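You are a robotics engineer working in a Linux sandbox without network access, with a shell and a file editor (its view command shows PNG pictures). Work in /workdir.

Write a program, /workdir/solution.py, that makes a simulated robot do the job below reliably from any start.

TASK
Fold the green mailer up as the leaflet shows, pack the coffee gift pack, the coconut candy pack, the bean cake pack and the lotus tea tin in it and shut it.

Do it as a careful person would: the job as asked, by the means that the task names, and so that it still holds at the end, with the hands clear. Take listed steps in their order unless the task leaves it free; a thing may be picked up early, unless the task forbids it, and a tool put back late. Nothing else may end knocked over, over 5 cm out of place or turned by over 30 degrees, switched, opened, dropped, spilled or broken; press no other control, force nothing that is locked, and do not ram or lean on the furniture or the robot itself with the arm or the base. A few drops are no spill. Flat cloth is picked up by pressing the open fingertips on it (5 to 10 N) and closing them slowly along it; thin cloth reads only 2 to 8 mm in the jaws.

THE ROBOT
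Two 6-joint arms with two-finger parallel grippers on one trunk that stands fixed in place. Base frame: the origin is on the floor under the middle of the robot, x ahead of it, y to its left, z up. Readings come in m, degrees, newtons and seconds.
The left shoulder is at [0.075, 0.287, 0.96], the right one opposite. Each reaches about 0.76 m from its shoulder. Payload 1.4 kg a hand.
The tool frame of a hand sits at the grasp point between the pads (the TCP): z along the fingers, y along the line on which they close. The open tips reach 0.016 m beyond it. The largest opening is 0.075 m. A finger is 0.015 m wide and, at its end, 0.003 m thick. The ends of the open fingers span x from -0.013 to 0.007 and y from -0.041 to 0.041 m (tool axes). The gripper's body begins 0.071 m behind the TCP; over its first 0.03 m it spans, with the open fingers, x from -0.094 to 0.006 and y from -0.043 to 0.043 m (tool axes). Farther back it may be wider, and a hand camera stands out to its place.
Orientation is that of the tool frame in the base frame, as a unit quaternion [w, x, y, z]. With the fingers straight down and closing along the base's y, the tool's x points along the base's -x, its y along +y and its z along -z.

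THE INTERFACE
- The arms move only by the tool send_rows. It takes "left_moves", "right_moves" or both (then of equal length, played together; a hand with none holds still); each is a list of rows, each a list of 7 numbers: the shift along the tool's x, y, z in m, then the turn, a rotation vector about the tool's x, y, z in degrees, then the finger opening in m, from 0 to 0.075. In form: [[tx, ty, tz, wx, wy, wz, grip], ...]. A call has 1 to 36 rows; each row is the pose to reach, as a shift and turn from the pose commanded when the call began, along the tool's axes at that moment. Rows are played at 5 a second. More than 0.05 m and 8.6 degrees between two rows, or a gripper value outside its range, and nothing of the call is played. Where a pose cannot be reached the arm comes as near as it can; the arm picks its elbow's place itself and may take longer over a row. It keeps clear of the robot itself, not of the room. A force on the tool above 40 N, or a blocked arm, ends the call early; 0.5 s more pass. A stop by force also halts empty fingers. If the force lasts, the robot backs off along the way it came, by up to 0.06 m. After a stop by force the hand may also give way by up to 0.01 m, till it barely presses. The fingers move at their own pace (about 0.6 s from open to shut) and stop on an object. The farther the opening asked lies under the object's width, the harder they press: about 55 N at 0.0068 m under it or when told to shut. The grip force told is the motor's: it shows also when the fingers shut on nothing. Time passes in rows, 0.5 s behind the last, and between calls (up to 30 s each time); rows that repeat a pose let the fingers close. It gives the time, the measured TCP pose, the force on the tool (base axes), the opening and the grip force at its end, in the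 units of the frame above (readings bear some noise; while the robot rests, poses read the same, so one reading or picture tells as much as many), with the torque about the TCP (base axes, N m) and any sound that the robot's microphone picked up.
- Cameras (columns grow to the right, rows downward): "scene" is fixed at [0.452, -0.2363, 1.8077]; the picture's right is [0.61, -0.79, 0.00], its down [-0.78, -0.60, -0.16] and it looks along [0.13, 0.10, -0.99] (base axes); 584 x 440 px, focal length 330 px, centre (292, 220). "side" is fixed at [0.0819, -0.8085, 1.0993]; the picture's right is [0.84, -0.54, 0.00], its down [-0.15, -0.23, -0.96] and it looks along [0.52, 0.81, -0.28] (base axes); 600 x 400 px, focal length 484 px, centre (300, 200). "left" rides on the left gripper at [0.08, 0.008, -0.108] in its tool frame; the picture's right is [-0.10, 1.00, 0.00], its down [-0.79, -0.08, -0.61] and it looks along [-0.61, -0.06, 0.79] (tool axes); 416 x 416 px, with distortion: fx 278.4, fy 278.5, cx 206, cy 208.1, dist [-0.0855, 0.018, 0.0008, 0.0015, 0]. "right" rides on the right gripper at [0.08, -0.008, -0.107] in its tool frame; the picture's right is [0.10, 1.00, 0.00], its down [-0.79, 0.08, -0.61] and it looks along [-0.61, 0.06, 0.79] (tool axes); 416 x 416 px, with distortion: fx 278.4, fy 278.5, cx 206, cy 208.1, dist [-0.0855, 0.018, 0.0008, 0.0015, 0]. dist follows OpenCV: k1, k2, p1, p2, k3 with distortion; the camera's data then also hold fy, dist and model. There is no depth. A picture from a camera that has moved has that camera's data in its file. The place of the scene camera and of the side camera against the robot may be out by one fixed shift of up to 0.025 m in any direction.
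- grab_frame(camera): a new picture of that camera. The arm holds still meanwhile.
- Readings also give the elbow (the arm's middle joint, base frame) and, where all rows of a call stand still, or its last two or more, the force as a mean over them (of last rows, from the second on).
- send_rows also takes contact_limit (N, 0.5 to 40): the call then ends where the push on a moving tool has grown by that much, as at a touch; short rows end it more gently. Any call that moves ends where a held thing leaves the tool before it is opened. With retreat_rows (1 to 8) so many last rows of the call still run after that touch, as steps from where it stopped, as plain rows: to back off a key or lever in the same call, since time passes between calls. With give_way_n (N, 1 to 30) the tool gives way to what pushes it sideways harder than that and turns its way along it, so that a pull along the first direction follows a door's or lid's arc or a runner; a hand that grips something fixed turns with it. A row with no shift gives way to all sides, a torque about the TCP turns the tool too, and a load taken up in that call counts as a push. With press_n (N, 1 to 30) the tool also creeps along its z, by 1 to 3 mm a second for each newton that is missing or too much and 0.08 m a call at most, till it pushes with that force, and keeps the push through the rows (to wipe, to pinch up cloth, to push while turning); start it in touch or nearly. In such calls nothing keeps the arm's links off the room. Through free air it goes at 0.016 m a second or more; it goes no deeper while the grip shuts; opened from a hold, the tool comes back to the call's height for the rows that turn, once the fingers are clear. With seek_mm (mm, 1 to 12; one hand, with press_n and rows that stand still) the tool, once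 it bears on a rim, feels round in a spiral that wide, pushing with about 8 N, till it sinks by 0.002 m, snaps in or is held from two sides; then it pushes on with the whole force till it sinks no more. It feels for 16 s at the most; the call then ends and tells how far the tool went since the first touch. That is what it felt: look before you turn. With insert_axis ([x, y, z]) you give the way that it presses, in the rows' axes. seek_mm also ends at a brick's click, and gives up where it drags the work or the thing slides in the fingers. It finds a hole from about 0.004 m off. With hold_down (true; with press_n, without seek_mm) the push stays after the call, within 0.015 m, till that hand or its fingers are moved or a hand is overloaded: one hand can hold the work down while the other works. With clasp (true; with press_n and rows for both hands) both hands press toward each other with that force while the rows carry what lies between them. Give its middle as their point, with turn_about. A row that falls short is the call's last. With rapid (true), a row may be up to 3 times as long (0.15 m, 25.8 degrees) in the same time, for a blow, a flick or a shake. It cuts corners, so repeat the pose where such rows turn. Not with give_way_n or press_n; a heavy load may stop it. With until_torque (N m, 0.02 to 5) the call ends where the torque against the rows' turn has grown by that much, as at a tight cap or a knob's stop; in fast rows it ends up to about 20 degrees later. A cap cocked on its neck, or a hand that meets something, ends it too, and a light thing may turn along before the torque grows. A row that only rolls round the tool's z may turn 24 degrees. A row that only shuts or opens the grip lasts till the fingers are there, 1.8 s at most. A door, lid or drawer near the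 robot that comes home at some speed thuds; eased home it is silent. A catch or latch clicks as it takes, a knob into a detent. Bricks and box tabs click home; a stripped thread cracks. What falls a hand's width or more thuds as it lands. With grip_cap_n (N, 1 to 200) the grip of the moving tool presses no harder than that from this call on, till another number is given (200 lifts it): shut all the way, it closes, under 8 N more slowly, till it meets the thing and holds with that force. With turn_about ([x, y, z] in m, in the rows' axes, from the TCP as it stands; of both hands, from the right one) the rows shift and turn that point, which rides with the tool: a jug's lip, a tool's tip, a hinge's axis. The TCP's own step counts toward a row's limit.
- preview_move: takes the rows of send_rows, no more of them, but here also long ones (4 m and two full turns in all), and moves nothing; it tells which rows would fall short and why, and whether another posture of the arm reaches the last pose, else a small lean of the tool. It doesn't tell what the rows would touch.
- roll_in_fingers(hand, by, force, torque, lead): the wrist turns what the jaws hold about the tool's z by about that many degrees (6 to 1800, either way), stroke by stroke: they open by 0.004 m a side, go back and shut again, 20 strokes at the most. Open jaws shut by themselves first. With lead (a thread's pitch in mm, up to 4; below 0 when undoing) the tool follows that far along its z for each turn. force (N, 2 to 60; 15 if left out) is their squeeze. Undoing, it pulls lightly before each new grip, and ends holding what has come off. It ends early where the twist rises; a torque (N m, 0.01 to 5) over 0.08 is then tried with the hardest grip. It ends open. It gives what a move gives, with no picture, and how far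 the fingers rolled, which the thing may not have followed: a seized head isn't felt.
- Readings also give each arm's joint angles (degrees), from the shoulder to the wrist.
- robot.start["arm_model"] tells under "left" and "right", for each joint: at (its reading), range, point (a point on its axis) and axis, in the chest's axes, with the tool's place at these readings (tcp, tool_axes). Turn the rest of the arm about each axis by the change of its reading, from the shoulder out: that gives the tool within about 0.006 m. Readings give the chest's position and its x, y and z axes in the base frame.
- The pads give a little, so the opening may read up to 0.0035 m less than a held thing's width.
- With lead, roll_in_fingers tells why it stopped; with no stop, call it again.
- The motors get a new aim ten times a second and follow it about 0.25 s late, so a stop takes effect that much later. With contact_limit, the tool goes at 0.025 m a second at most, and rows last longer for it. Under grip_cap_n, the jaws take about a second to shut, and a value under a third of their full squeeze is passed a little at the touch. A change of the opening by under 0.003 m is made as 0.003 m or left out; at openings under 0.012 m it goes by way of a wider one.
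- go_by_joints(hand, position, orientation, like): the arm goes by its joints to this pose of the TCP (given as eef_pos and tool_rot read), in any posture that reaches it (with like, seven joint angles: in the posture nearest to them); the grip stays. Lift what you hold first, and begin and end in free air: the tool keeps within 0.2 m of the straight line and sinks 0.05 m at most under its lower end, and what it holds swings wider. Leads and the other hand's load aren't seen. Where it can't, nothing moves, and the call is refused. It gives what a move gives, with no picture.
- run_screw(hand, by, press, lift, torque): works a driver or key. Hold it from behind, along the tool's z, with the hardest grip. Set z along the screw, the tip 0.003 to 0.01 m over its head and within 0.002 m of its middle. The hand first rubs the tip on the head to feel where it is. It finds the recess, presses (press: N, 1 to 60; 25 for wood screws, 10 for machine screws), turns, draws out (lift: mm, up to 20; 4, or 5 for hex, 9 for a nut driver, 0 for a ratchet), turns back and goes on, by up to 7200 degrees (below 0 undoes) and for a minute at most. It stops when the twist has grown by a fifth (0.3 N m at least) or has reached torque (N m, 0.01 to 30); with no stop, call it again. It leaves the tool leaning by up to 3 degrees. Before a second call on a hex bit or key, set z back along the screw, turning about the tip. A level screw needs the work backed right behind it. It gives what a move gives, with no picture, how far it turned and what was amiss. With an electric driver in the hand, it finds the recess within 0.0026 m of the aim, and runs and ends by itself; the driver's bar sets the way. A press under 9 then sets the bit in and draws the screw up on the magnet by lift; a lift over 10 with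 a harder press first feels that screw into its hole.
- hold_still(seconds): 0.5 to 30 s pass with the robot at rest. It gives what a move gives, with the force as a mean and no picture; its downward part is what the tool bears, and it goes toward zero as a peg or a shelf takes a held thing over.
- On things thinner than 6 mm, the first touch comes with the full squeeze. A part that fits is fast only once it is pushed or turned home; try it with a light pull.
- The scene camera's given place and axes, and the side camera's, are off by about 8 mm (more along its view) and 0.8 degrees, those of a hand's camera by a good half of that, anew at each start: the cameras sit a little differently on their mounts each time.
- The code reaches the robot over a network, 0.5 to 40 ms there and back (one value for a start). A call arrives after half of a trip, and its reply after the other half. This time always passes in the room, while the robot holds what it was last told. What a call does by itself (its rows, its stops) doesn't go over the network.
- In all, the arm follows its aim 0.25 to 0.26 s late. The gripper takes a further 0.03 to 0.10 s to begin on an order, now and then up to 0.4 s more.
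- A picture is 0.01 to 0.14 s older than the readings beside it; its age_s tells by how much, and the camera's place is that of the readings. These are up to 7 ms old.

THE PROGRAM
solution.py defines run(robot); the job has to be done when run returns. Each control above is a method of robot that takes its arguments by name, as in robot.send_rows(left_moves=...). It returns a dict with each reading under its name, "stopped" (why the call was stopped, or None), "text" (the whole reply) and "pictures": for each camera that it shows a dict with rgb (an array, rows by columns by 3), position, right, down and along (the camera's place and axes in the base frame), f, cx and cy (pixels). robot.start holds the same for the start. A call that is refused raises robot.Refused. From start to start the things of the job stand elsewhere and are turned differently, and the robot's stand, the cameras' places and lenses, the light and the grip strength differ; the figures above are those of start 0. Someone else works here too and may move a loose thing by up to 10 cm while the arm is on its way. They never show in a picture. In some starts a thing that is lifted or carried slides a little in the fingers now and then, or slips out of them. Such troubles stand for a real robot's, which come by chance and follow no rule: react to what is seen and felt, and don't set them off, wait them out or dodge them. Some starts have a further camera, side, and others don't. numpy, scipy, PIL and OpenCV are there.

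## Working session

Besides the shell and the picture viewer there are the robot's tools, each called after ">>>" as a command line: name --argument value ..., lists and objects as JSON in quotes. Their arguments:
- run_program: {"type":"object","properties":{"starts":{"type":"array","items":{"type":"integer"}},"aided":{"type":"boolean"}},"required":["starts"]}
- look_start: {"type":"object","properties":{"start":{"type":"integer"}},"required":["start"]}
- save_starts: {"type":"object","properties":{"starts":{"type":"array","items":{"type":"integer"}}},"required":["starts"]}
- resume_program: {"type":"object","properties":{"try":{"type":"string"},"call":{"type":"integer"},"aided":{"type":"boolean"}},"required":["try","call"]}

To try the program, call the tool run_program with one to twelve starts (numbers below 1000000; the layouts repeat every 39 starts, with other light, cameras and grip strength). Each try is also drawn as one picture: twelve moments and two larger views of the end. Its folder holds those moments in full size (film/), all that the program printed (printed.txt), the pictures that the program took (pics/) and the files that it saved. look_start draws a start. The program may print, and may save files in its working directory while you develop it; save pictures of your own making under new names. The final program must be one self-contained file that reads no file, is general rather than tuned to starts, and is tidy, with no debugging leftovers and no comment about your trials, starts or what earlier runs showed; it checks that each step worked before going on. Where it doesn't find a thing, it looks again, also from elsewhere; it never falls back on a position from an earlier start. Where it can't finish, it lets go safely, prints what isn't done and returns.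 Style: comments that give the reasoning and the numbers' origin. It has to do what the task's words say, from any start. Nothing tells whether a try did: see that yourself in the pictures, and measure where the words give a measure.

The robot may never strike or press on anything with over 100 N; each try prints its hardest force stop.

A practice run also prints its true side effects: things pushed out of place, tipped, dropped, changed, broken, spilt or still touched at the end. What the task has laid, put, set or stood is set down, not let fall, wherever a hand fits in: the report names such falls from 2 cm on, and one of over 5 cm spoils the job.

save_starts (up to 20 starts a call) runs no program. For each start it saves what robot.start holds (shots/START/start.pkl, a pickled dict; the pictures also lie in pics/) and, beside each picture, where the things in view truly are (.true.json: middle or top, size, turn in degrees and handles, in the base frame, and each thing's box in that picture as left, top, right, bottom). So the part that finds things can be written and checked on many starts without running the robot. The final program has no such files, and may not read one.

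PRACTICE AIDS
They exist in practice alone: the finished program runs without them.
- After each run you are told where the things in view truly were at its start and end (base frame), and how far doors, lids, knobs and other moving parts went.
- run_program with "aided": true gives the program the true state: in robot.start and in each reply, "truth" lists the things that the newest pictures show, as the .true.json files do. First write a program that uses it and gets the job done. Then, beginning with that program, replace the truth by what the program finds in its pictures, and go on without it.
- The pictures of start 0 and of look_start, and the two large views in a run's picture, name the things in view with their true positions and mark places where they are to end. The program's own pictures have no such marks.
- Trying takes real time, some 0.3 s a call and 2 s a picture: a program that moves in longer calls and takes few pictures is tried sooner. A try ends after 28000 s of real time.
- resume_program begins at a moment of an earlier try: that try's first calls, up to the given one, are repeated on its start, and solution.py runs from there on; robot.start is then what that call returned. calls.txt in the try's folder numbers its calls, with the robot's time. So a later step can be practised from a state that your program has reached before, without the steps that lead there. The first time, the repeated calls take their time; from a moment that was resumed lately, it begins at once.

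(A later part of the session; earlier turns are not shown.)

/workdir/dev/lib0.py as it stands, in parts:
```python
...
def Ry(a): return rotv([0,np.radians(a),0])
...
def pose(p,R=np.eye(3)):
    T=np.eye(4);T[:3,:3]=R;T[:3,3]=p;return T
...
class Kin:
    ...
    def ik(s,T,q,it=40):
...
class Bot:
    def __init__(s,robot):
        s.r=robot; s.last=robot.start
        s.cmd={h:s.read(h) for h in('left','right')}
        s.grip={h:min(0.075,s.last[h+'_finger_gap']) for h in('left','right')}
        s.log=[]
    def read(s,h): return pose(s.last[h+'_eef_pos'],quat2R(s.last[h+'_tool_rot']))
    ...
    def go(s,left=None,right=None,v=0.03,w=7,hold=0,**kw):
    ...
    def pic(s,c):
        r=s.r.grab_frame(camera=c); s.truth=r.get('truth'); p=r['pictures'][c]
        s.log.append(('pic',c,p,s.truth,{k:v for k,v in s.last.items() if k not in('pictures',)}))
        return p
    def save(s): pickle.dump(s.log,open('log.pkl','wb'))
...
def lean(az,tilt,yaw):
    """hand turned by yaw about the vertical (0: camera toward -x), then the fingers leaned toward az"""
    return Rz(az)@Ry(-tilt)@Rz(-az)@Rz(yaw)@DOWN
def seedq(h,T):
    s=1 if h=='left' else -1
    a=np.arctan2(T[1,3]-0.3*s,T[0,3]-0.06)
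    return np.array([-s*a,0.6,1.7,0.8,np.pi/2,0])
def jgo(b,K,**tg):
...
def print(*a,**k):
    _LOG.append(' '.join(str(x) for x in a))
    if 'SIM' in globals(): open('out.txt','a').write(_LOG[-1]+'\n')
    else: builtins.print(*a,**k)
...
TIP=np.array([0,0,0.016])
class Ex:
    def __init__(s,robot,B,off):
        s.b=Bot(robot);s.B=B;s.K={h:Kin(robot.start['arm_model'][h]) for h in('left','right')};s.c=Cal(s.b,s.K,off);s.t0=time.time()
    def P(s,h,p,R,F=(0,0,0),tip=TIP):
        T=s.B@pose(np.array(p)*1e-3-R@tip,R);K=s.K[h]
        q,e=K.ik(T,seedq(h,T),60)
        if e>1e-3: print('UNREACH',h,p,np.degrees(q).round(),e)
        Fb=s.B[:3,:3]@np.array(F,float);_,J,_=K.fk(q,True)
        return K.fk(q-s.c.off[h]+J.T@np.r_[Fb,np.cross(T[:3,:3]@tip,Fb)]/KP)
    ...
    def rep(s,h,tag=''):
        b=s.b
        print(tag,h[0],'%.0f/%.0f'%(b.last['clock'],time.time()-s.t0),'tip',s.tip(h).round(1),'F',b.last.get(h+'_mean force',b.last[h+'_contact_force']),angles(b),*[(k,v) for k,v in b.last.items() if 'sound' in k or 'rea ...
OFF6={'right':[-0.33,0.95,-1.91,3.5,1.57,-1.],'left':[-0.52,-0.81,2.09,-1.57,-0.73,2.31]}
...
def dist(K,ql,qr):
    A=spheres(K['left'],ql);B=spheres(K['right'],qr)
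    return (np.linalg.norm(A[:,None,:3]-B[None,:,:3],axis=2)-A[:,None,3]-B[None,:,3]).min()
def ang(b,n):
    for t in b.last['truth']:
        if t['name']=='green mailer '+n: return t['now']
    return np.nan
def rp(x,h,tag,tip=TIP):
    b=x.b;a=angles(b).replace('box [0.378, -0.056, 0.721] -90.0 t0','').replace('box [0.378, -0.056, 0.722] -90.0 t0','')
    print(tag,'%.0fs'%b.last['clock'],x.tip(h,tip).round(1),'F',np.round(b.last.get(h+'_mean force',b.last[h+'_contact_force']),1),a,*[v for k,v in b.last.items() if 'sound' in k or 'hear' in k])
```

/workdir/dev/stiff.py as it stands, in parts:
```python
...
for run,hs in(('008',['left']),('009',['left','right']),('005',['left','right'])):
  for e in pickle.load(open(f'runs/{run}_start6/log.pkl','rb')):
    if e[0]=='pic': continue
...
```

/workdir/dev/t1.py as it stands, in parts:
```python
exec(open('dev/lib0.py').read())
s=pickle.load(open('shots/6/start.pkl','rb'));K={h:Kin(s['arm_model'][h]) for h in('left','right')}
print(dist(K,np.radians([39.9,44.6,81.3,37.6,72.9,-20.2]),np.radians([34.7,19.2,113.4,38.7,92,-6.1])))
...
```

```bash
cd /workdir; cat > dev/mk.py <<'E'
import sys,pickle,base64,glob
# mk.py exp [run] : build solution.py, embedding the last commanded poses of that run
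src=open('dev/lib0.py').read()
if len(sys.argv)>2:
    L=pickle.load(open(glob.glob(f'runs/{sys.argv[2]}_*')[0]+'/log.pkl','rb'))
    cmd=[e for e in L if e[0]!='pic'][-1][0]
    src+='CMD=%r\nCMD={h:np.array(v) for h,v in CMD.items()}\n'%{h:v.tolist() for h,v in cmd.items()}
    src+='ARM=%r\n'%pickle.load(open('shots/6/start.pkl','rb'))['arm_model']
    src=src.replace("robot.start['arm_model']","ARM").replace("s.cmd={h:s.read(h) for h in('left','right')}","s.cmd=CMD")
open('solution.py','w').write(src+open(f'dev/{sys.argv[1]}.py').read())
E
cat > dev/e9.py <<'E'
SIM=1
def run2(robot):
    import os
    print(os.getcwd(),os.path.exists('/workdir/runs'),list(robot.start))
    x=Ex(robot,pose([0.378,-0.0563,0.72]),OFF6);b=x.b;P=x.P;b.grip={'left':0,'right':0.07}
    tip=np.array([0,-0.035,0.016]);Q=lambda p,F=(0,0,0):P('right',p,RR,F,tip)
    tp=lambda: x.tip('right',tip).round(1);rep=lambda t:rp(x,'right',t,tip)
    X=-82;RR=lean(90,12,0)
    b.go(right=[Q((X,-162,30)),Q((X,-160,7))],v=0.02)
    for a in (70,90,110,130,145,160):
        if a>120: RR=lean(90,30,0)
        pts=[Q((X,-150,7)),Q((X,-128,9))]
        for t in range(45,a+1,15): 
            c,s=np.cos(np.radians(t)),np.sin(np.radians(t));pts+=[Q((X,-100-33*c-2*s,2+33*s-2*c))]
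        c,s=np.cos(np.radians(a)),np.sin(np.radians(a));pts+=[Q((X,-100-33*c-2*s,2+33*s-2*c),(0,1*s,1*c))]
        b.go(right=pts,v=0.015,hold=2);rep(('push',a))
        b.go(right=pts[-2:1:-2]+[Q((X,-150,20))],v=0.025,hold=1);rep('  back')
        if a in(90,160):
            b.last=robot.hold_still(seconds=8);rep('  8s')
    b.pic('side');b.pic('right')
    b.save()
E
python3 dev/mk.py e9 019
```

```text
(no output)
```

>>> resume_program --try "019_start6" --call 28 --aided true

```text
start 6: the program ran to its end; ended at 97 s after 17 calls; force stops 0; side effects: gift box front is still touched; picture: runs/020_start6/film.png
truly, at the start (base frame, m): green mailer middle [0.378, -0.056, 0.721], turned -90.0 degrees; coffee gift pack middle [0.311, 0.261, 0.731], turned -79.0 degrees; green mailer inside top [0.382, -0.056, 0.723], turned -90.0 degrees; coconut candy pack middle [0.326, -0.363, 0.729], turned -97.0 degrees; bean cake pack middle [0.433, 0.291, 0.729], turned -81.0 degrees; lotus tea tin middle [0.473, -0.378, 0.73], turned 17.0 degrees; green mailer right outer wall middle [0.378, -0.189, 0.721], turned to -0.0 degrees (shut 90.0, open 0.0); green mailer left front ear middle [0.293, 0.068, 0.721], turned to -0.0 degrees (shut 90.0, open 0.0); green mailer right wall top middle [0.378, -0.221, 0.721], turned to 0.0 degrees (shut 90.0, open 0.0); green mailer left outer wall middle [0.378, 0.076, 0.721], turned to -0.0 degrees (shut 90.0, open 0.0); green mailer right front ear middle [0.294, -0.181, 0.721], turned to -0.0 degrees (shut 90.0, open 0.0); green mailer left wall top middle [0.378, 0.109, 0.721], turned to 0.0 degrees (shut 90.0, open 0.0); green mailer right inner wall middle [0.378, -0.253, 0.721], turned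 to 0.0 degrees (shut 90.0, open 0.0); green mailer left inner wall middle [0.377, 0.14, 0.721], turned to 0.0 degrees (shut 90.0, open 0.0); green mailer right back ear middle [0.462, -0.181, 0.721], turned to 0.0 degrees (shut 90.0, open 0.0); green mailer front wall middle [0.293, -0.056, 0.721], turned to 0.0 degrees (shut 90.0, open 0.0)
truly, at the end (base frame, m): green mailer middle [0.378, -0.056, 0.721], turned -90.0 degrees; coffee gift pack middle [0.311, 0.261, 0.731], turned -79.0 degrees; green mailer inside top [0.382, -0.056, 0.723], turned -90.0 degrees; coconut candy pack middle [0.326, -0.363, 0.729], turned -97.0 degrees; bean cake pack middle [0.433, 0.291, 0.729], turned -81.0 degrees; lotus tea tin middle [0.473, -0.378, 0.73], turned 17.0 degrees; green mailer right front ear middle [0.294, -0.159, 0.746], turned to 83.2 degrees (shut 90.0, open 0.0); green mailer front wall middle [0.293, -0.056, 0.721], turned to 0.0 degrees (shut 90.0, open 0.0); green mailer left front ear middle [0.293, 0.069, 0.721], turned to 0.0 degrees (shut 90.0, open 0.0); green mailer right outer wall middle [0.378, -0.189, 0.722], turned to 0.0 degrees (shut 90.0, open 0.0); green mailer right wall top middle [0.378, -0.221, 0.722], turned to -0.0 degrees (shut 90.0, open 0.0); green mailer left outer wall middle [0.378, 0.076, 0.722], turned to 0.0 degrees (shut 90.0, open 0.0); green mailer right inner wall middle [0.378, -0.253, 0.722], turned to -0.0 degrees (shut 90.0, open 0.0); green mailer left wall top middle [0.378, 0.109, 0.722], turned to -0.0 degrees (shut 90.0, open 0.0); green mailer left inner wall middle [0.378, 0.141, 0.722], turned to -0.0 degrees (shut 90.0, open 0.0); green mailer back wall middle [0.463, -0.056, 0.722], turned to -0.0 degrees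 (shut 90.0, open 0.0)
truly, parts that move: green mailer right outer wall turns from 90 (shut) to 0 (open) degrees: -0 at the start, -0 to -0 on the way, 0 at the end; green mailer left front ear turns from 90 (shut) to 0 (open) degrees: -0 at the start, -0 to -0 on the way, 0 at the end; green mailer right wall top turns from 90 (shut) to 0 (open) degrees: 0 at the start, 0 to 0 on the way, -0 at the end; green mailer left outer wall turns from 90 (shut) to 0 (open) degrees: -0 at the start, -0 to -0 on the way, 0 at the end; green mailer right front ear turns from 90 (shut) to 0 (open) degrees: -0 at the start, -0 to 160.5 on the way, 83.2 at the end; green mailer left wall top turns from 90 (shut) to 0 (open) degrees: 0 at the start, 0 to 0 on the way, -0 at the end; green mailer right inner wall turns from 90 (shut) to 0 (open) degrees: 0 at the start, 0 to 0 on the way, -0 at the end; green mailer left inner wall turns from 90 (shut) to 0 (open) degrees: 0 at the start, 0 to 0 on the way, -0 at the end
```

```bash
cd /workdir; for d in $(ls -d runs/* | tail -1); do echo $d; cat $d/out.txt; done
```

```text
runs/020_start6
/workdir/runs/020_start6 True ['stopped', 'text', 'clock', 'left_eef_pos', 'left_tool_rot', 'left_contact_force', 'left_moment', 'left_finger_gap', 'left_gripper_force', 'left_joint angles', 'left_elbow', 'right_eef_pos', 'right_tool_rot', 'right_contact_force', 'right_moment', 'right_finger_gap', 'right_gripper_force', 'right_joint angles', 'right_elbow', 'chest position', 'chest axes', 'taken', 'truth', 'pictures', 'arm_model']
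('push', 70) 54s [ -84.9 -118.3   31.3] F [-0.5 -1.5 -0. ]  rfe=65
  back 56s [ -81.4 -148.6   21.8] F [-0.3  1.3  0.2]  rfe=31
('push', 90) 58s [ -83.1 -104.3   33.8] F [-0.5 -1.3 -0.3]  rfe=82
  back 60s [ -80.6 -149.1   21. ] F [-0.1  0.2 -0.4]  rfe=40
  8s 68s [ -81.  -149.1   20.7] F [0.  0.1 0.2]  rfe=40
('push', 110) 71s [-84.6 -94.4  33.2] F [-0.6 -1.8 -0.1]  rfe=100
  back 73s [ -82.7 -150.1   20. ] F [-0.6 -0.2  0.1]  rfe=50
('push', 130) 76s [-84.3 -84.   28.3] F [-1.  -1.7  0.7]  rfe=124
  back 78s [ -80.8 -150.3   19.2] F [ 0.6  1.  -0.5]  rfe=64
('push', 145) 81s [-85.1 -76.3  21.6] F [-0.3 -1.3  0.9]  rfe=144
  back 83s [ -80.5 -150.3   21.8] F [-0.2  0.3  0.6]  rfe=74
('push', 160) 86s [-84.9 -72.2  14.7] F [-0.9 -1.1  1.1]  rfe=160
  back 88s [ -80.8 -148.9   21. ] F [ 0.   0.6 -0.5]  rfe=83
  8s 97s [ -80.7 -149.5   20.7] F [-0.1  0.1  0.2]  rfe=83
```

```bash
cd /workdir
cat > dev/t1.py <<'E'
exec(open('dev/lib0.py').read())
s=pickle.load(open('shots/6/start.pkl','rb'));K={h:Kin(s['arm_model'][h]) for h in('left','right')}
B=pose([0.378,-0.0563,0.72])
def Q(h,p,R,tip=TIP):
    T=B@pose(np.array(p)*1e-3-R@tip,R);q,e=K[h].ik(T,seedq(h,T),60);return q if e<1e-3 else None
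for RLa in[(-115,38,-40),(-115,45,-40),(-125,40,-30),(-125,45,-50),(-135,35,-40),(-110,45,-10)]:
  for RRa in[(8,16),(15,25),(25,25)]:
    tip=np.array([0,0.015,0.016])
    ql=Q('left',(-20,-20,3),lean(*RLa));qr=[Q('right',p,Ry(-RRa[0])@lean(90,RRa[1],90),tip) for p in((-114,-35,0),(-90,-35,30))]
    if ql is None or any(q is None for q in qr): continue
    print(RLa,RRa,[round(1e3*dist(K,ql,q)) for q in qr],np.degrees(ql).round(),np.degrees(qr[0]).round())
E
python3 dev/t1.py
```

```text
(-115, 38, -40) (8, 16) [52, 36] [38. 63. 72. 35. 53.  2.] [ 46.  25. 139.  -2.  85. -44.]
(-115, 38, -40) (15, 25) [64, 48] [38. 63. 72. 35. 53.  2.] [ 45.  23. 151. -22.  82. -46.]
(-115, 38, -40) (25, 25) [72, 55] [38. 63. 72. 35. 53.  2.] [ 51.  24. 158. -37.  92. -45.]
(-115, 45, -40) (8, 16) [55, 42] [36. 64. 74. 31. 46.  1.] [ 46.  25. 139.  -2.  85. -44.]
(-115, 45, -40) (15, 25) [66, 53] [36. 64. 74. 31. 46.  1.] [ 45.  23. 151. -22.  82. -46.]
(-115, 45, -40) (25, 25) [73, 58] [36. 64. 74. 31. 46.  1.] [ 51.  24. 158. -37.  92. -45.]
(-125, 40, -30) (8, 16) [58, 48] [37. 73. 55. 50. 50.  8.] [ 46.  25. 139.  -2.  85. -44.]
(-125, 40, -30) (15, 25) [66, 55] [37. 73. 55. 50. 50.  8.] [ 45.  23. 151. -22.  82. -46.]
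(-125, 40, -30) (25, 25) [73, 58] [37. 73. 55. 50. 50.  8.] [ 51.  24. 158. -37.  92. -45.]
(-125, 45, -50) (8, 16) [57, 45] [ 37.  72.  56.  49.  45. -12.] [ 46.  25. 139.  -2.  85. -44.]
(-125, 45, -50) (15, 25) [67, 53] [ 37.  72.  56.  49.  45. -12.] [ 45.  23. 151. -22.  82. -46.]
(-125, 45, -50) (25, 25) [74, 59] [ 37.  72.  56.  49.  45. -12.] [ 51.  24. 158. -37.  92. -45.]
(-135, 35, -40) (8, 16) [58, 45] [39. 82. 33. 68. 55. -2.] [ 46.  25. 139.  -2.  85. -44.]
(-135, 35, -40) (15, 25) [66, 53] [39. 82. 33. 68. 55. -2.] [ 45.  23. 151. -22.  82. -46.]
(-135, 35, -40) (25, 25) [73, 58] [39. 82. 33. 68. 55. -2.] [ 51.  24. 158. -37.  92. -45.]
(-110, 45, -10) (8, 16) [46, 40] [35. 63. 81. 22. 47. 30.] [ 46.  25. 139.  -2.  85. -44.]
(-110, 45, -10) (15, 25) [64, 55] [35. 63. 81. 22. 47. 30.] [ 45.  23. 151. -22.  82. -46.]
(-110, 45, -10) (25, 25) [72, 58] [35. 63. 81. 22. 47. 30.] [ 51.  24. 158. -37.  92. -45.]
```

```bash
cd /workdir; cat >> dev/lib0.py <<'E'
def variant(tag):
    import os
    for i in range(99):
        try: os.makedirs(f'/tmp/lock_{tag}_{i}');return i
        except FileExistsError: pass
E
cat > dev/e10.py <<'E'
SIM=1
def run2(robot):
    x=Ex(robot,pose([0.378,-0.0563,0.72]),OFF6);b=x.b;P=x.P
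    V=variant('e10a');tx,ty,N,aa=[(9,14,4,(2,6,12,20,28,34)),(9,14,6,(2,6,12,20,28,34)),(22,14,4,(2,6,12,20,28,34)),(9,14,4,(1,2,4,6,8,10,12,14,17,20,24,28,32))][V%4]
    print('variant',V,tx,ty,N,aa)
    RL=lean(-115,40,-40);g=0.05
    tip=np.array([0,g/2,0.016]);Q=lambda p,F=(0,0,0):P('right',p,RR,F,tip)
    L=lambda F:P('left',(-15,-20,3),RL,F)
    tp=lambda: x.tip('right',tip).round(1);rep=lambda t:rp(x,'right',t,tip)
    Y=-35;RR=Ry(-tx)@lean(90,ty,90)
    jgo(b,x.K,right=(Q((-130,Y-60,60)),g));jgo(b,x.K,left=(P('left',(-15,-20,30),RL),0));b.go(right=[Q((-130,Y,30))])
    b.go(left=[P('left',(-15,-20,4),RL)]);b.go(left=[L((-2,0,-14))])
    b.pic('side')
    for k in range(4):
        b.go(right=[Q((-130,Y,20)),Q((-128,Y,9)),Q((-128,Y,1),(0,0,-1))],hold=1,v=0.015)
        z0=tp()[2]
        b.go(right=[Q((-124,Y,z0),(0,0,-1.5)),Q((-115,Y,z0),(2,0,-1.5)),Q((-112,Y,z0),(4,0,-1.5))],v=0.008,hold=1);x0=tp()[0];rep(('edge',z0))
        if ang(b,'front wall')>12: break
        def arc(a,f,r=57.6):
            c,s=np.cos(np.radians(a)),np.sin(np.radians(a))
            return Q((x0+r-r*c,Y,z0+r*s),(f*c+1.5*s,0,1.5*c-f*s))
        b.go(right=[arc(a,N) for a in aa],v=0.04);rep('lifted')
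        p=tp();b.go(right=[Q(p+[-12,0,8]),Q((-130,Y,35))],v=0.015);rep('released')
    if ang(b,'front wall')<5: return
    b.go(left=[L((0,0,-1)),P('left',(-15,-20,20),RL),P('left',(40,20,20),RL),P('left',(40,20,4),RL),P('left',(40,20,3),RL,(0,0,-14))])
    b.pic('right');b.save()
E
python3 dev/mk.py e10
```

```text
(no output)
```

>>> run_program --starts '[6,6,6,6]' --aided true

```text
start 6: the program ran to its end; ended at 38 s after 22 calls; force stops 0; side effects: gift box is still touched; picture: runs/021_start6/film.png
truly, at the start (base frame, m): green mailer middle [0.378, -0.056, 0.721], turned -90.0 degrees; coffee gift pack middle [0.311, 0.261, 0.731], turned -79.0 degrees; green mailer inside top [0.382, -0.056, 0.723], turned -90.0 degrees; coconut candy pack middle [0.326, -0.363, 0.729], turned -97.0 degrees; bean cake pack middle [0.433, 0.291, 0.729], turned -81.0 degrees; lotus tea tin middle [0.473, -0.378, 0.73], turned 17.0 degrees; green mailer right outer wall middle [0.378, -0.189, 0.721], turned to -0.0 degrees (shut 90.0, open 0.0); green mailer left front ear middle [0.293, 0.068, 0.721], turned to -0.0 degrees (shut 90.0, open 0.0); green mailer right wall top middle [0.378, -0.221, 0.721], turned to 0.0 degrees (shut 90.0, open 0.0); green mailer left outer wall middle [0.378, 0.076, 0.721], turned to -0.0 degrees (shut 90.0, open 0.0); green mailer right front ear middle [0.294, -0.181, 0.721], turned to -0.0 degrees (shut 90.0, open 0.0); green mailer left wall top middle [0.378, 0.109, 0.721], turned to 0.0 degrees (shut 90.0, open 0.0); green mailer right inner wall middle [0.378, -0.253, 0.721], turned to 0.0 degrees (shut 90.0, open 0.0); green mailer left inner wall middle [0.377, 0.14, 0.721], turned to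 0.0 degrees (shut 90.0, open 0.0); green mailer right back ear middle [0.462, -0.181, 0.721], turned to 0.0 degrees (shut 90.0, open 0.0); green mailer front wall middle [0.293, -0.056, 0.721], turned to 0.0 degrees (shut 90.0, open 0.0)
truly, at the end (base frame, m): green mailer middle [0.378, -0.056, 0.721], turned -90.0 degrees; coffee gift pack middle [0.311, 0.261, 0.731], turned -79.0 degrees; green mailer inside top [0.382, -0.056, 0.723], turned -90.0 degrees; coconut candy pack middle [0.326, -0.363, 0.729], turned -97.0 degrees; bean cake pack middle [0.433, 0.291, 0.729], turned -81.0 degrees; lotus tea tin middle [0.473, -0.378, 0.73], turned 17.0 degrees; green mailer front wall middle [0.292, -0.056, 0.722], turned to 0.6 degrees (shut 90.0, open 0.0); green mailer right front ear middle [0.294, -0.181, 0.722], turned to 0.0 degrees (shut 90.0, open 0.0); green mailer back wall middle [0.463, -0.056, 0.721], turned to 0.0 degrees (shut 90.0, open 0.0); green mailer right outer wall middle [0.378, -0.189, 0.721], turned to 0.0 degrees (shut 90.0, open 0.0); green mailer left outer wall middle [0.378, 0.076, 0.721], turned to 0.0 degrees (shut 90.0, open 0.0); green mailer right back ear middle [0.462, -0.181, 0.721], turned to 0.0 degrees (shut 90.0, open 0.0); green mailer left front ear middle [0.293, 0.068, 0.722], turned to 0.0 degrees (shut 90.0, open 0.0); green mailer right wall top middle [0.378, -0.221, 0.721], turned to -0.0 degrees (shut 90.0, open 0.0); green mailer left back ear middle [0.462, 0.069, 0.721], turned to 0.0 degrees (shut 90.0, open 0.0); green mailer left wall top middle [0.377, 0.109, 0.721], turned to -0.0 degrees (shut 90.0, open 0.0)
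truly, parts that move: green mailer right outer wall turns from 90 (shut) to 0 (open) degrees: -0 at the start, -0 to -0 on the way, 0 at the end; green mailer left front ear turns from 90 (shut) to 0 (open) degrees: -0 at the start, -0 to -0 on the way, 0 at the end; green mailer right wall top turns from 90 (shut) to 0 (open) degrees: 0 at the start, 0 to 0 on the way, -0 at the end; green mailer left outer wall turns from 90 (shut) to 0 (open) degrees: -0 at the start, -0 to -0 on the way, 0 at the end; green mailer right front ear turns from 90 (shut) to 0 (open) degrees: -0 at the start, -0 to -0 on the way, 0 at the end; green mailer left wall top turns from 90 (shut) to 0 (open) degrees: 0 at the start, 0 to 0 on the way, -0 at the end; green mailer right inner wall turns from 90 (shut) to 0 (open) degrees: 0 at the start, 0 to 0 on the way, 0 at the end; green mailer left inner wall turns from 90 (shut) to 0 (open) degrees: 0 at the start, 0 to 0 on the way, 0 at the end
```

```bash
cd /workdir; for d in runs/021*; do echo $d; cat $d/out.txt; done
```

```text
runs/021_start6
variant 0 9 14 4 (2, 6, 12, 20, 28, 34)
('edge', np.float64(4.7)) 15s [-113.4  -36.1    5.2] F [-4.   0.   1.1] 
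lifted 17s [-78.9 -26.8  40.6] F [ 0.6  0.4 -1.9]  fw=1
released 18s [-131.3  -35.6   34.1] F [ 0.4  0.3 -0.1]  fw=1
('edge', np.float64(4.7)) 22s [-113.4  -36.7    5.1] F [-5.1 -0.8  2.8]  fw=1
lifted 23s [-79.4 -26.   41.6] F [ 0.1  0.8 -0.4]  fw=1
released 25s [-129.5  -35.9   36.1] F [-0.3  0.  -0.6]  fw=1
('edge', np.float64(4.8)) 28s [-113.2  -36.6    5.2] F [-5.4 -0.7  3.8] 
lifted 30s [-79.6 -25.9  41.8] F [ 0.  -0.7 -0.3]  fw=1
released 31s [-131.6  -36.2   34.7] F [1.  0.7 0.8]  fw=1
('edge', np.float64(4.7)) 35s [-113.6  -36.2    5.2] F [-4.6  0.4  2.9] 
lifted 37s [-78.7 -25.6  41.7] F [ 0.2 -0.4  0.2]  fw=1
released 38s [-130.1  -36.    33.9] F [0.1 1.3 0.8]  fw=1
```

```bash
cd /workdir
cat dev/kcal.py dev/tips.py; cat dev/e2.py | head -50; ls runs/005_start6/pics | wc -l;  ls runs/007_start0/pics | wc -l
```

```text
exec(open('dev/flat.py').read().split("if __name__")[0])
from scipy.optimize import least_squares
st=pickle.load(open('shots/6/start.pkl','rb'));F=pickle.load(open('dev/fits.pkl','rb'));B=pose([0.378,-0.0563,0.72])
L=pickle.load(open('runs/005_start6/log.pkl','rb'))
for h in('right','left'):
    K=Kin(st['arm_model'][h]);D=[]
    for e,T,C in F:
        if e[1]!=h: continue
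        r=e[4];q=np.radians(np.array(r[h+'_joint angles'])[IDX]);Tr=pose(r[h+'_eef_pos'],quat2R(r[h+'_tool_rot']))
        M=inv(Tr)@camT(e[2]);Fk,J,Pj=K.fk(q,True)
        # gravity torques of three point masses
        tau=np.zeros(6);A=J[3:].T
        for m,c,n in [(1.2,(Pj[1]+Pj[2])/2,2),(1.0,(Pj[2]+Pj[3])/2,3),(0.45,Pj[4],4),(0.4,Pj[5],5),(0.7,(Fk@[-0.04,0,-0.08,1])[:3],6)]:
            for i in range(n): tau[i]+=A[i]@np.cross(c-Pj[i],[0,0,-9.81*m])
        D.append((q,Tr,M,B@T,C,J,tau))
    print(h,'fk-read mm',np.round([1e3*np.linalg.norm(K.fk(d[0])[:3,3]-d[1][:3,3]) for d in D],1));print(D[0][2][:3])
    def res(x,mode,raw=False):
        out=[]
        for q,Tr,M,T,C,J,tau in D:
            dq=x[:6]+(mode>0)*x[12:18]*tau+(mode>1)*x[18:24]*np.tanh(tau/0.1)
            Tt=K.fk(q+dq)@inv(K.fk(q))@Tr
            Tc=Tt@M@pose(x[6:9],rotv(x[9:12]))
            E=inv(Tc)@T;e=np.r_[E[:3,3],logR(E[:3,:3])]
            if raw:
                Tm=T@inv(M@pose(x[6:9],rotv(x[9:12])));out.append(np.r_[1e3*(Tm-Tt)[:3,3],np.degrees(logR(Tm[:3,:3]@Tt[:3,:3].T))])
            else:
                S=C*9+np.diag([5e-4]*3+[2e-3]*3)**2;out.append(np.linalg.solve(np.linalg.cholesky(S),e))
        if raw: return np.array(out)
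        return np.r_[np.concatenate(out),x/np.r_[[0.05]*6,[0.004]*3,[0.01]*3,[0.02]*6,[0.01]*6]]
    for mode in(0,1,2):
        o=least_squares(res,np.zeros(24),args=(mode,),loss='soft_l1')
        x=o.x;print(mode,'cost',o.cost,'off',np.degrees(x[:6]).round(2),'cam',(x[6:9]*1e3).round(1),np.degrees(x[9:12]).round(2),'compl deg/Nm',np.degrees(x[12:18]).round(2),'bl',np.degrees(x[18:]).round(2))
        r=res(x,mode,True);print('  rms',np.sqrt((r**2).mean(0)).round(2))
    print(r.round(1))
exec(open('dev/flat.py').read().split("if __name__")[0])
F=pickle.load(open('dev/fits.pkl','rb'))
X={'right':([1.8,-3.7,11.3],[-0.27,0.35,0.11]),'left':([-2.8,-5.8,8.8],[-0.32,0.14,0.14])}
prof=[(0.016,-0.006,0.006,0,0.002),(-0.012,-0.032,0.006,0.001,0.006),(-0.052,-0.075,0.006,0.0035,0.024)]
ims=[]
for k in (6,7,18,19):
    e,T,C=F[k];h=e[1];r=e[4];p=e[2];Tr=pose(r[h+'_eef_pos'],quat2R(r[h+'_tool_rot']));M=inv(Tr)@camT(p);g=r[h+'_finger_gap']
    im=cv2.resize((255*(p['rgb']/255.)**0.6).astype(np.uint8)[150:330,100:320],None,fx=4,fy=4,interpolation=cv2.INTER_CUBIC)
    for Mx,col in((M,(255,0,0)),(M@pose(np.array(X[h][0])*1e-3,rotv(np.radians(X[h][1]))),(0,0,255))):
        for s in(1,-1):
            for z,x0,x1,y0,y1 in prof:
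                P=np.array([[x0,y0,z],[x1,y0,z],[x1,y1,z],[x0,y1,z]])+[0,g/2,0];P[:,1]*=s
                uv=(proj(p,Mx,P)-[100,150]+0.5)*4-0.5;cv2.polylines(im,[uv.round().astype(np.int32)],True,col,1)
    ims.append(im);print(h,p['f'],p['cx'],p['cy'],g)
cv2.imwrite('v/m.png',np.vstack([np.hstack(ims[:2]),np.hstack(ims[2:])])[...,::-1])
def run(robot):
    b=Bot(robot); B=box_frame(robot.start['truth']); K={h:Kin(robot.start['arm_model'][h]) for h in('left','right')}
    rng=np.random.default_rng(1)
    park={'left':pose([0.25,0.42,0.98],tool(20,10)),'right':pose([0.25,-0.42,0.98],tool(-20,10))}
    jgo(b,K,left=(park['left'],0.075),right=(park['right'],0.075)); b.pic('scene')
    for h,s in(('right',-1),('left',1)):
        n=0
        while n<16:
            p=(B@[rng.uniform(-0.02,0.14),rng.uniform(-0.1,0.1)+0.03*s,rng.uniform(0.06,0.16),1])[:3]
            R=lean(-s*rng.uniform(-40,110),rng.uniform(0,45),-s*rng.uniform(-50,110))
            T=pose(p,R); cam=T@[0.08,0,-0.108,1]; al=R@[-0.61+0.35*0.79,0,0.79+0.35*0.61]
            hit=inv(B)@(cam+np.r_[al,0]*(0.72-cam[2])/al[2])
            if al[2]>-0.6 or abs(hit[0]-0.03)>0.08 or abs(hit[1])>0.12: continue
            q,e=K[h].ik(T,seedq(h,T),60)
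            if e>1e-3 or (np.minimum(q-K[h].rng[:,0],K[h].rng[:,1]-q)<0.08).any(): continue
            n+=1
            jgo(b,K,**{h:(T,0.075 if n%2 else 0.0)}); b.show(h); b.pic(h)
        jgo(b,K,**{h:(park[h],0.075)})
    # the left gripper seen by the right camera
    def look(cam,at,up):
        al=np.array(at)-cam;al/=np.linalg.norm(al);rt=np.cross(-np.array(up),al);rt/=np.linalg.norm(rt)
        Rc=np.c_[rt,np.cross(al,rt),al]
        Ct=pose([0.08,-0.008,-0.107],np.array([[0.10,1,0],[-0.79,0.08,-0.61],[-0.61,0.06,0.79]]).T)
        U,_,V=np.linalg.svd(Ct[:3,:3]);Ct[:3,:3]=U@V
        return pose(cam,Rc)@inv(Ct)
    for roll in (0,90,-90):
      for g in (0.075,0.0):
        jgo(b,K,left=(pose([0.42,0.02,0.80],tool(-45,60,roll)),g),right=(pose([0.40,-0.17,0.88],tool(45,45,180-90)),0.075))
        b.show('left');b.show('right');b.pic('right');b.pic('side')
    b.save()
98
20
```

```bash
cd /workdir; ls; ls dev runs
```

```text
dev
pics
runs
shots
solution.py
start0
v
dev:
avg.npy
colF.npz
colS.pkl
colfit.py
colfit2.py
e1.py
e10.py
e2.py
e3.py
e4.py
e5.py
e6.py
e7.py
e8.py
e9.py
fits.pkl
flat.py
kcal.py
lib0.py
mk.py
mont.py
rect.py
showavg.py
stiff.py
t1.py
tips.py
ws.py

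runs:
003_start0
004_start0
005_start6
006_start6
007_start0
008_start6
009_start6
010_start6
011_start6
012_start6
013_start45
013_start6
014_start6
015_start1
015_start2
015_start3
015_start6
016_start6
017_start6
018_start6
019_start6
020_start6
021_start6
```

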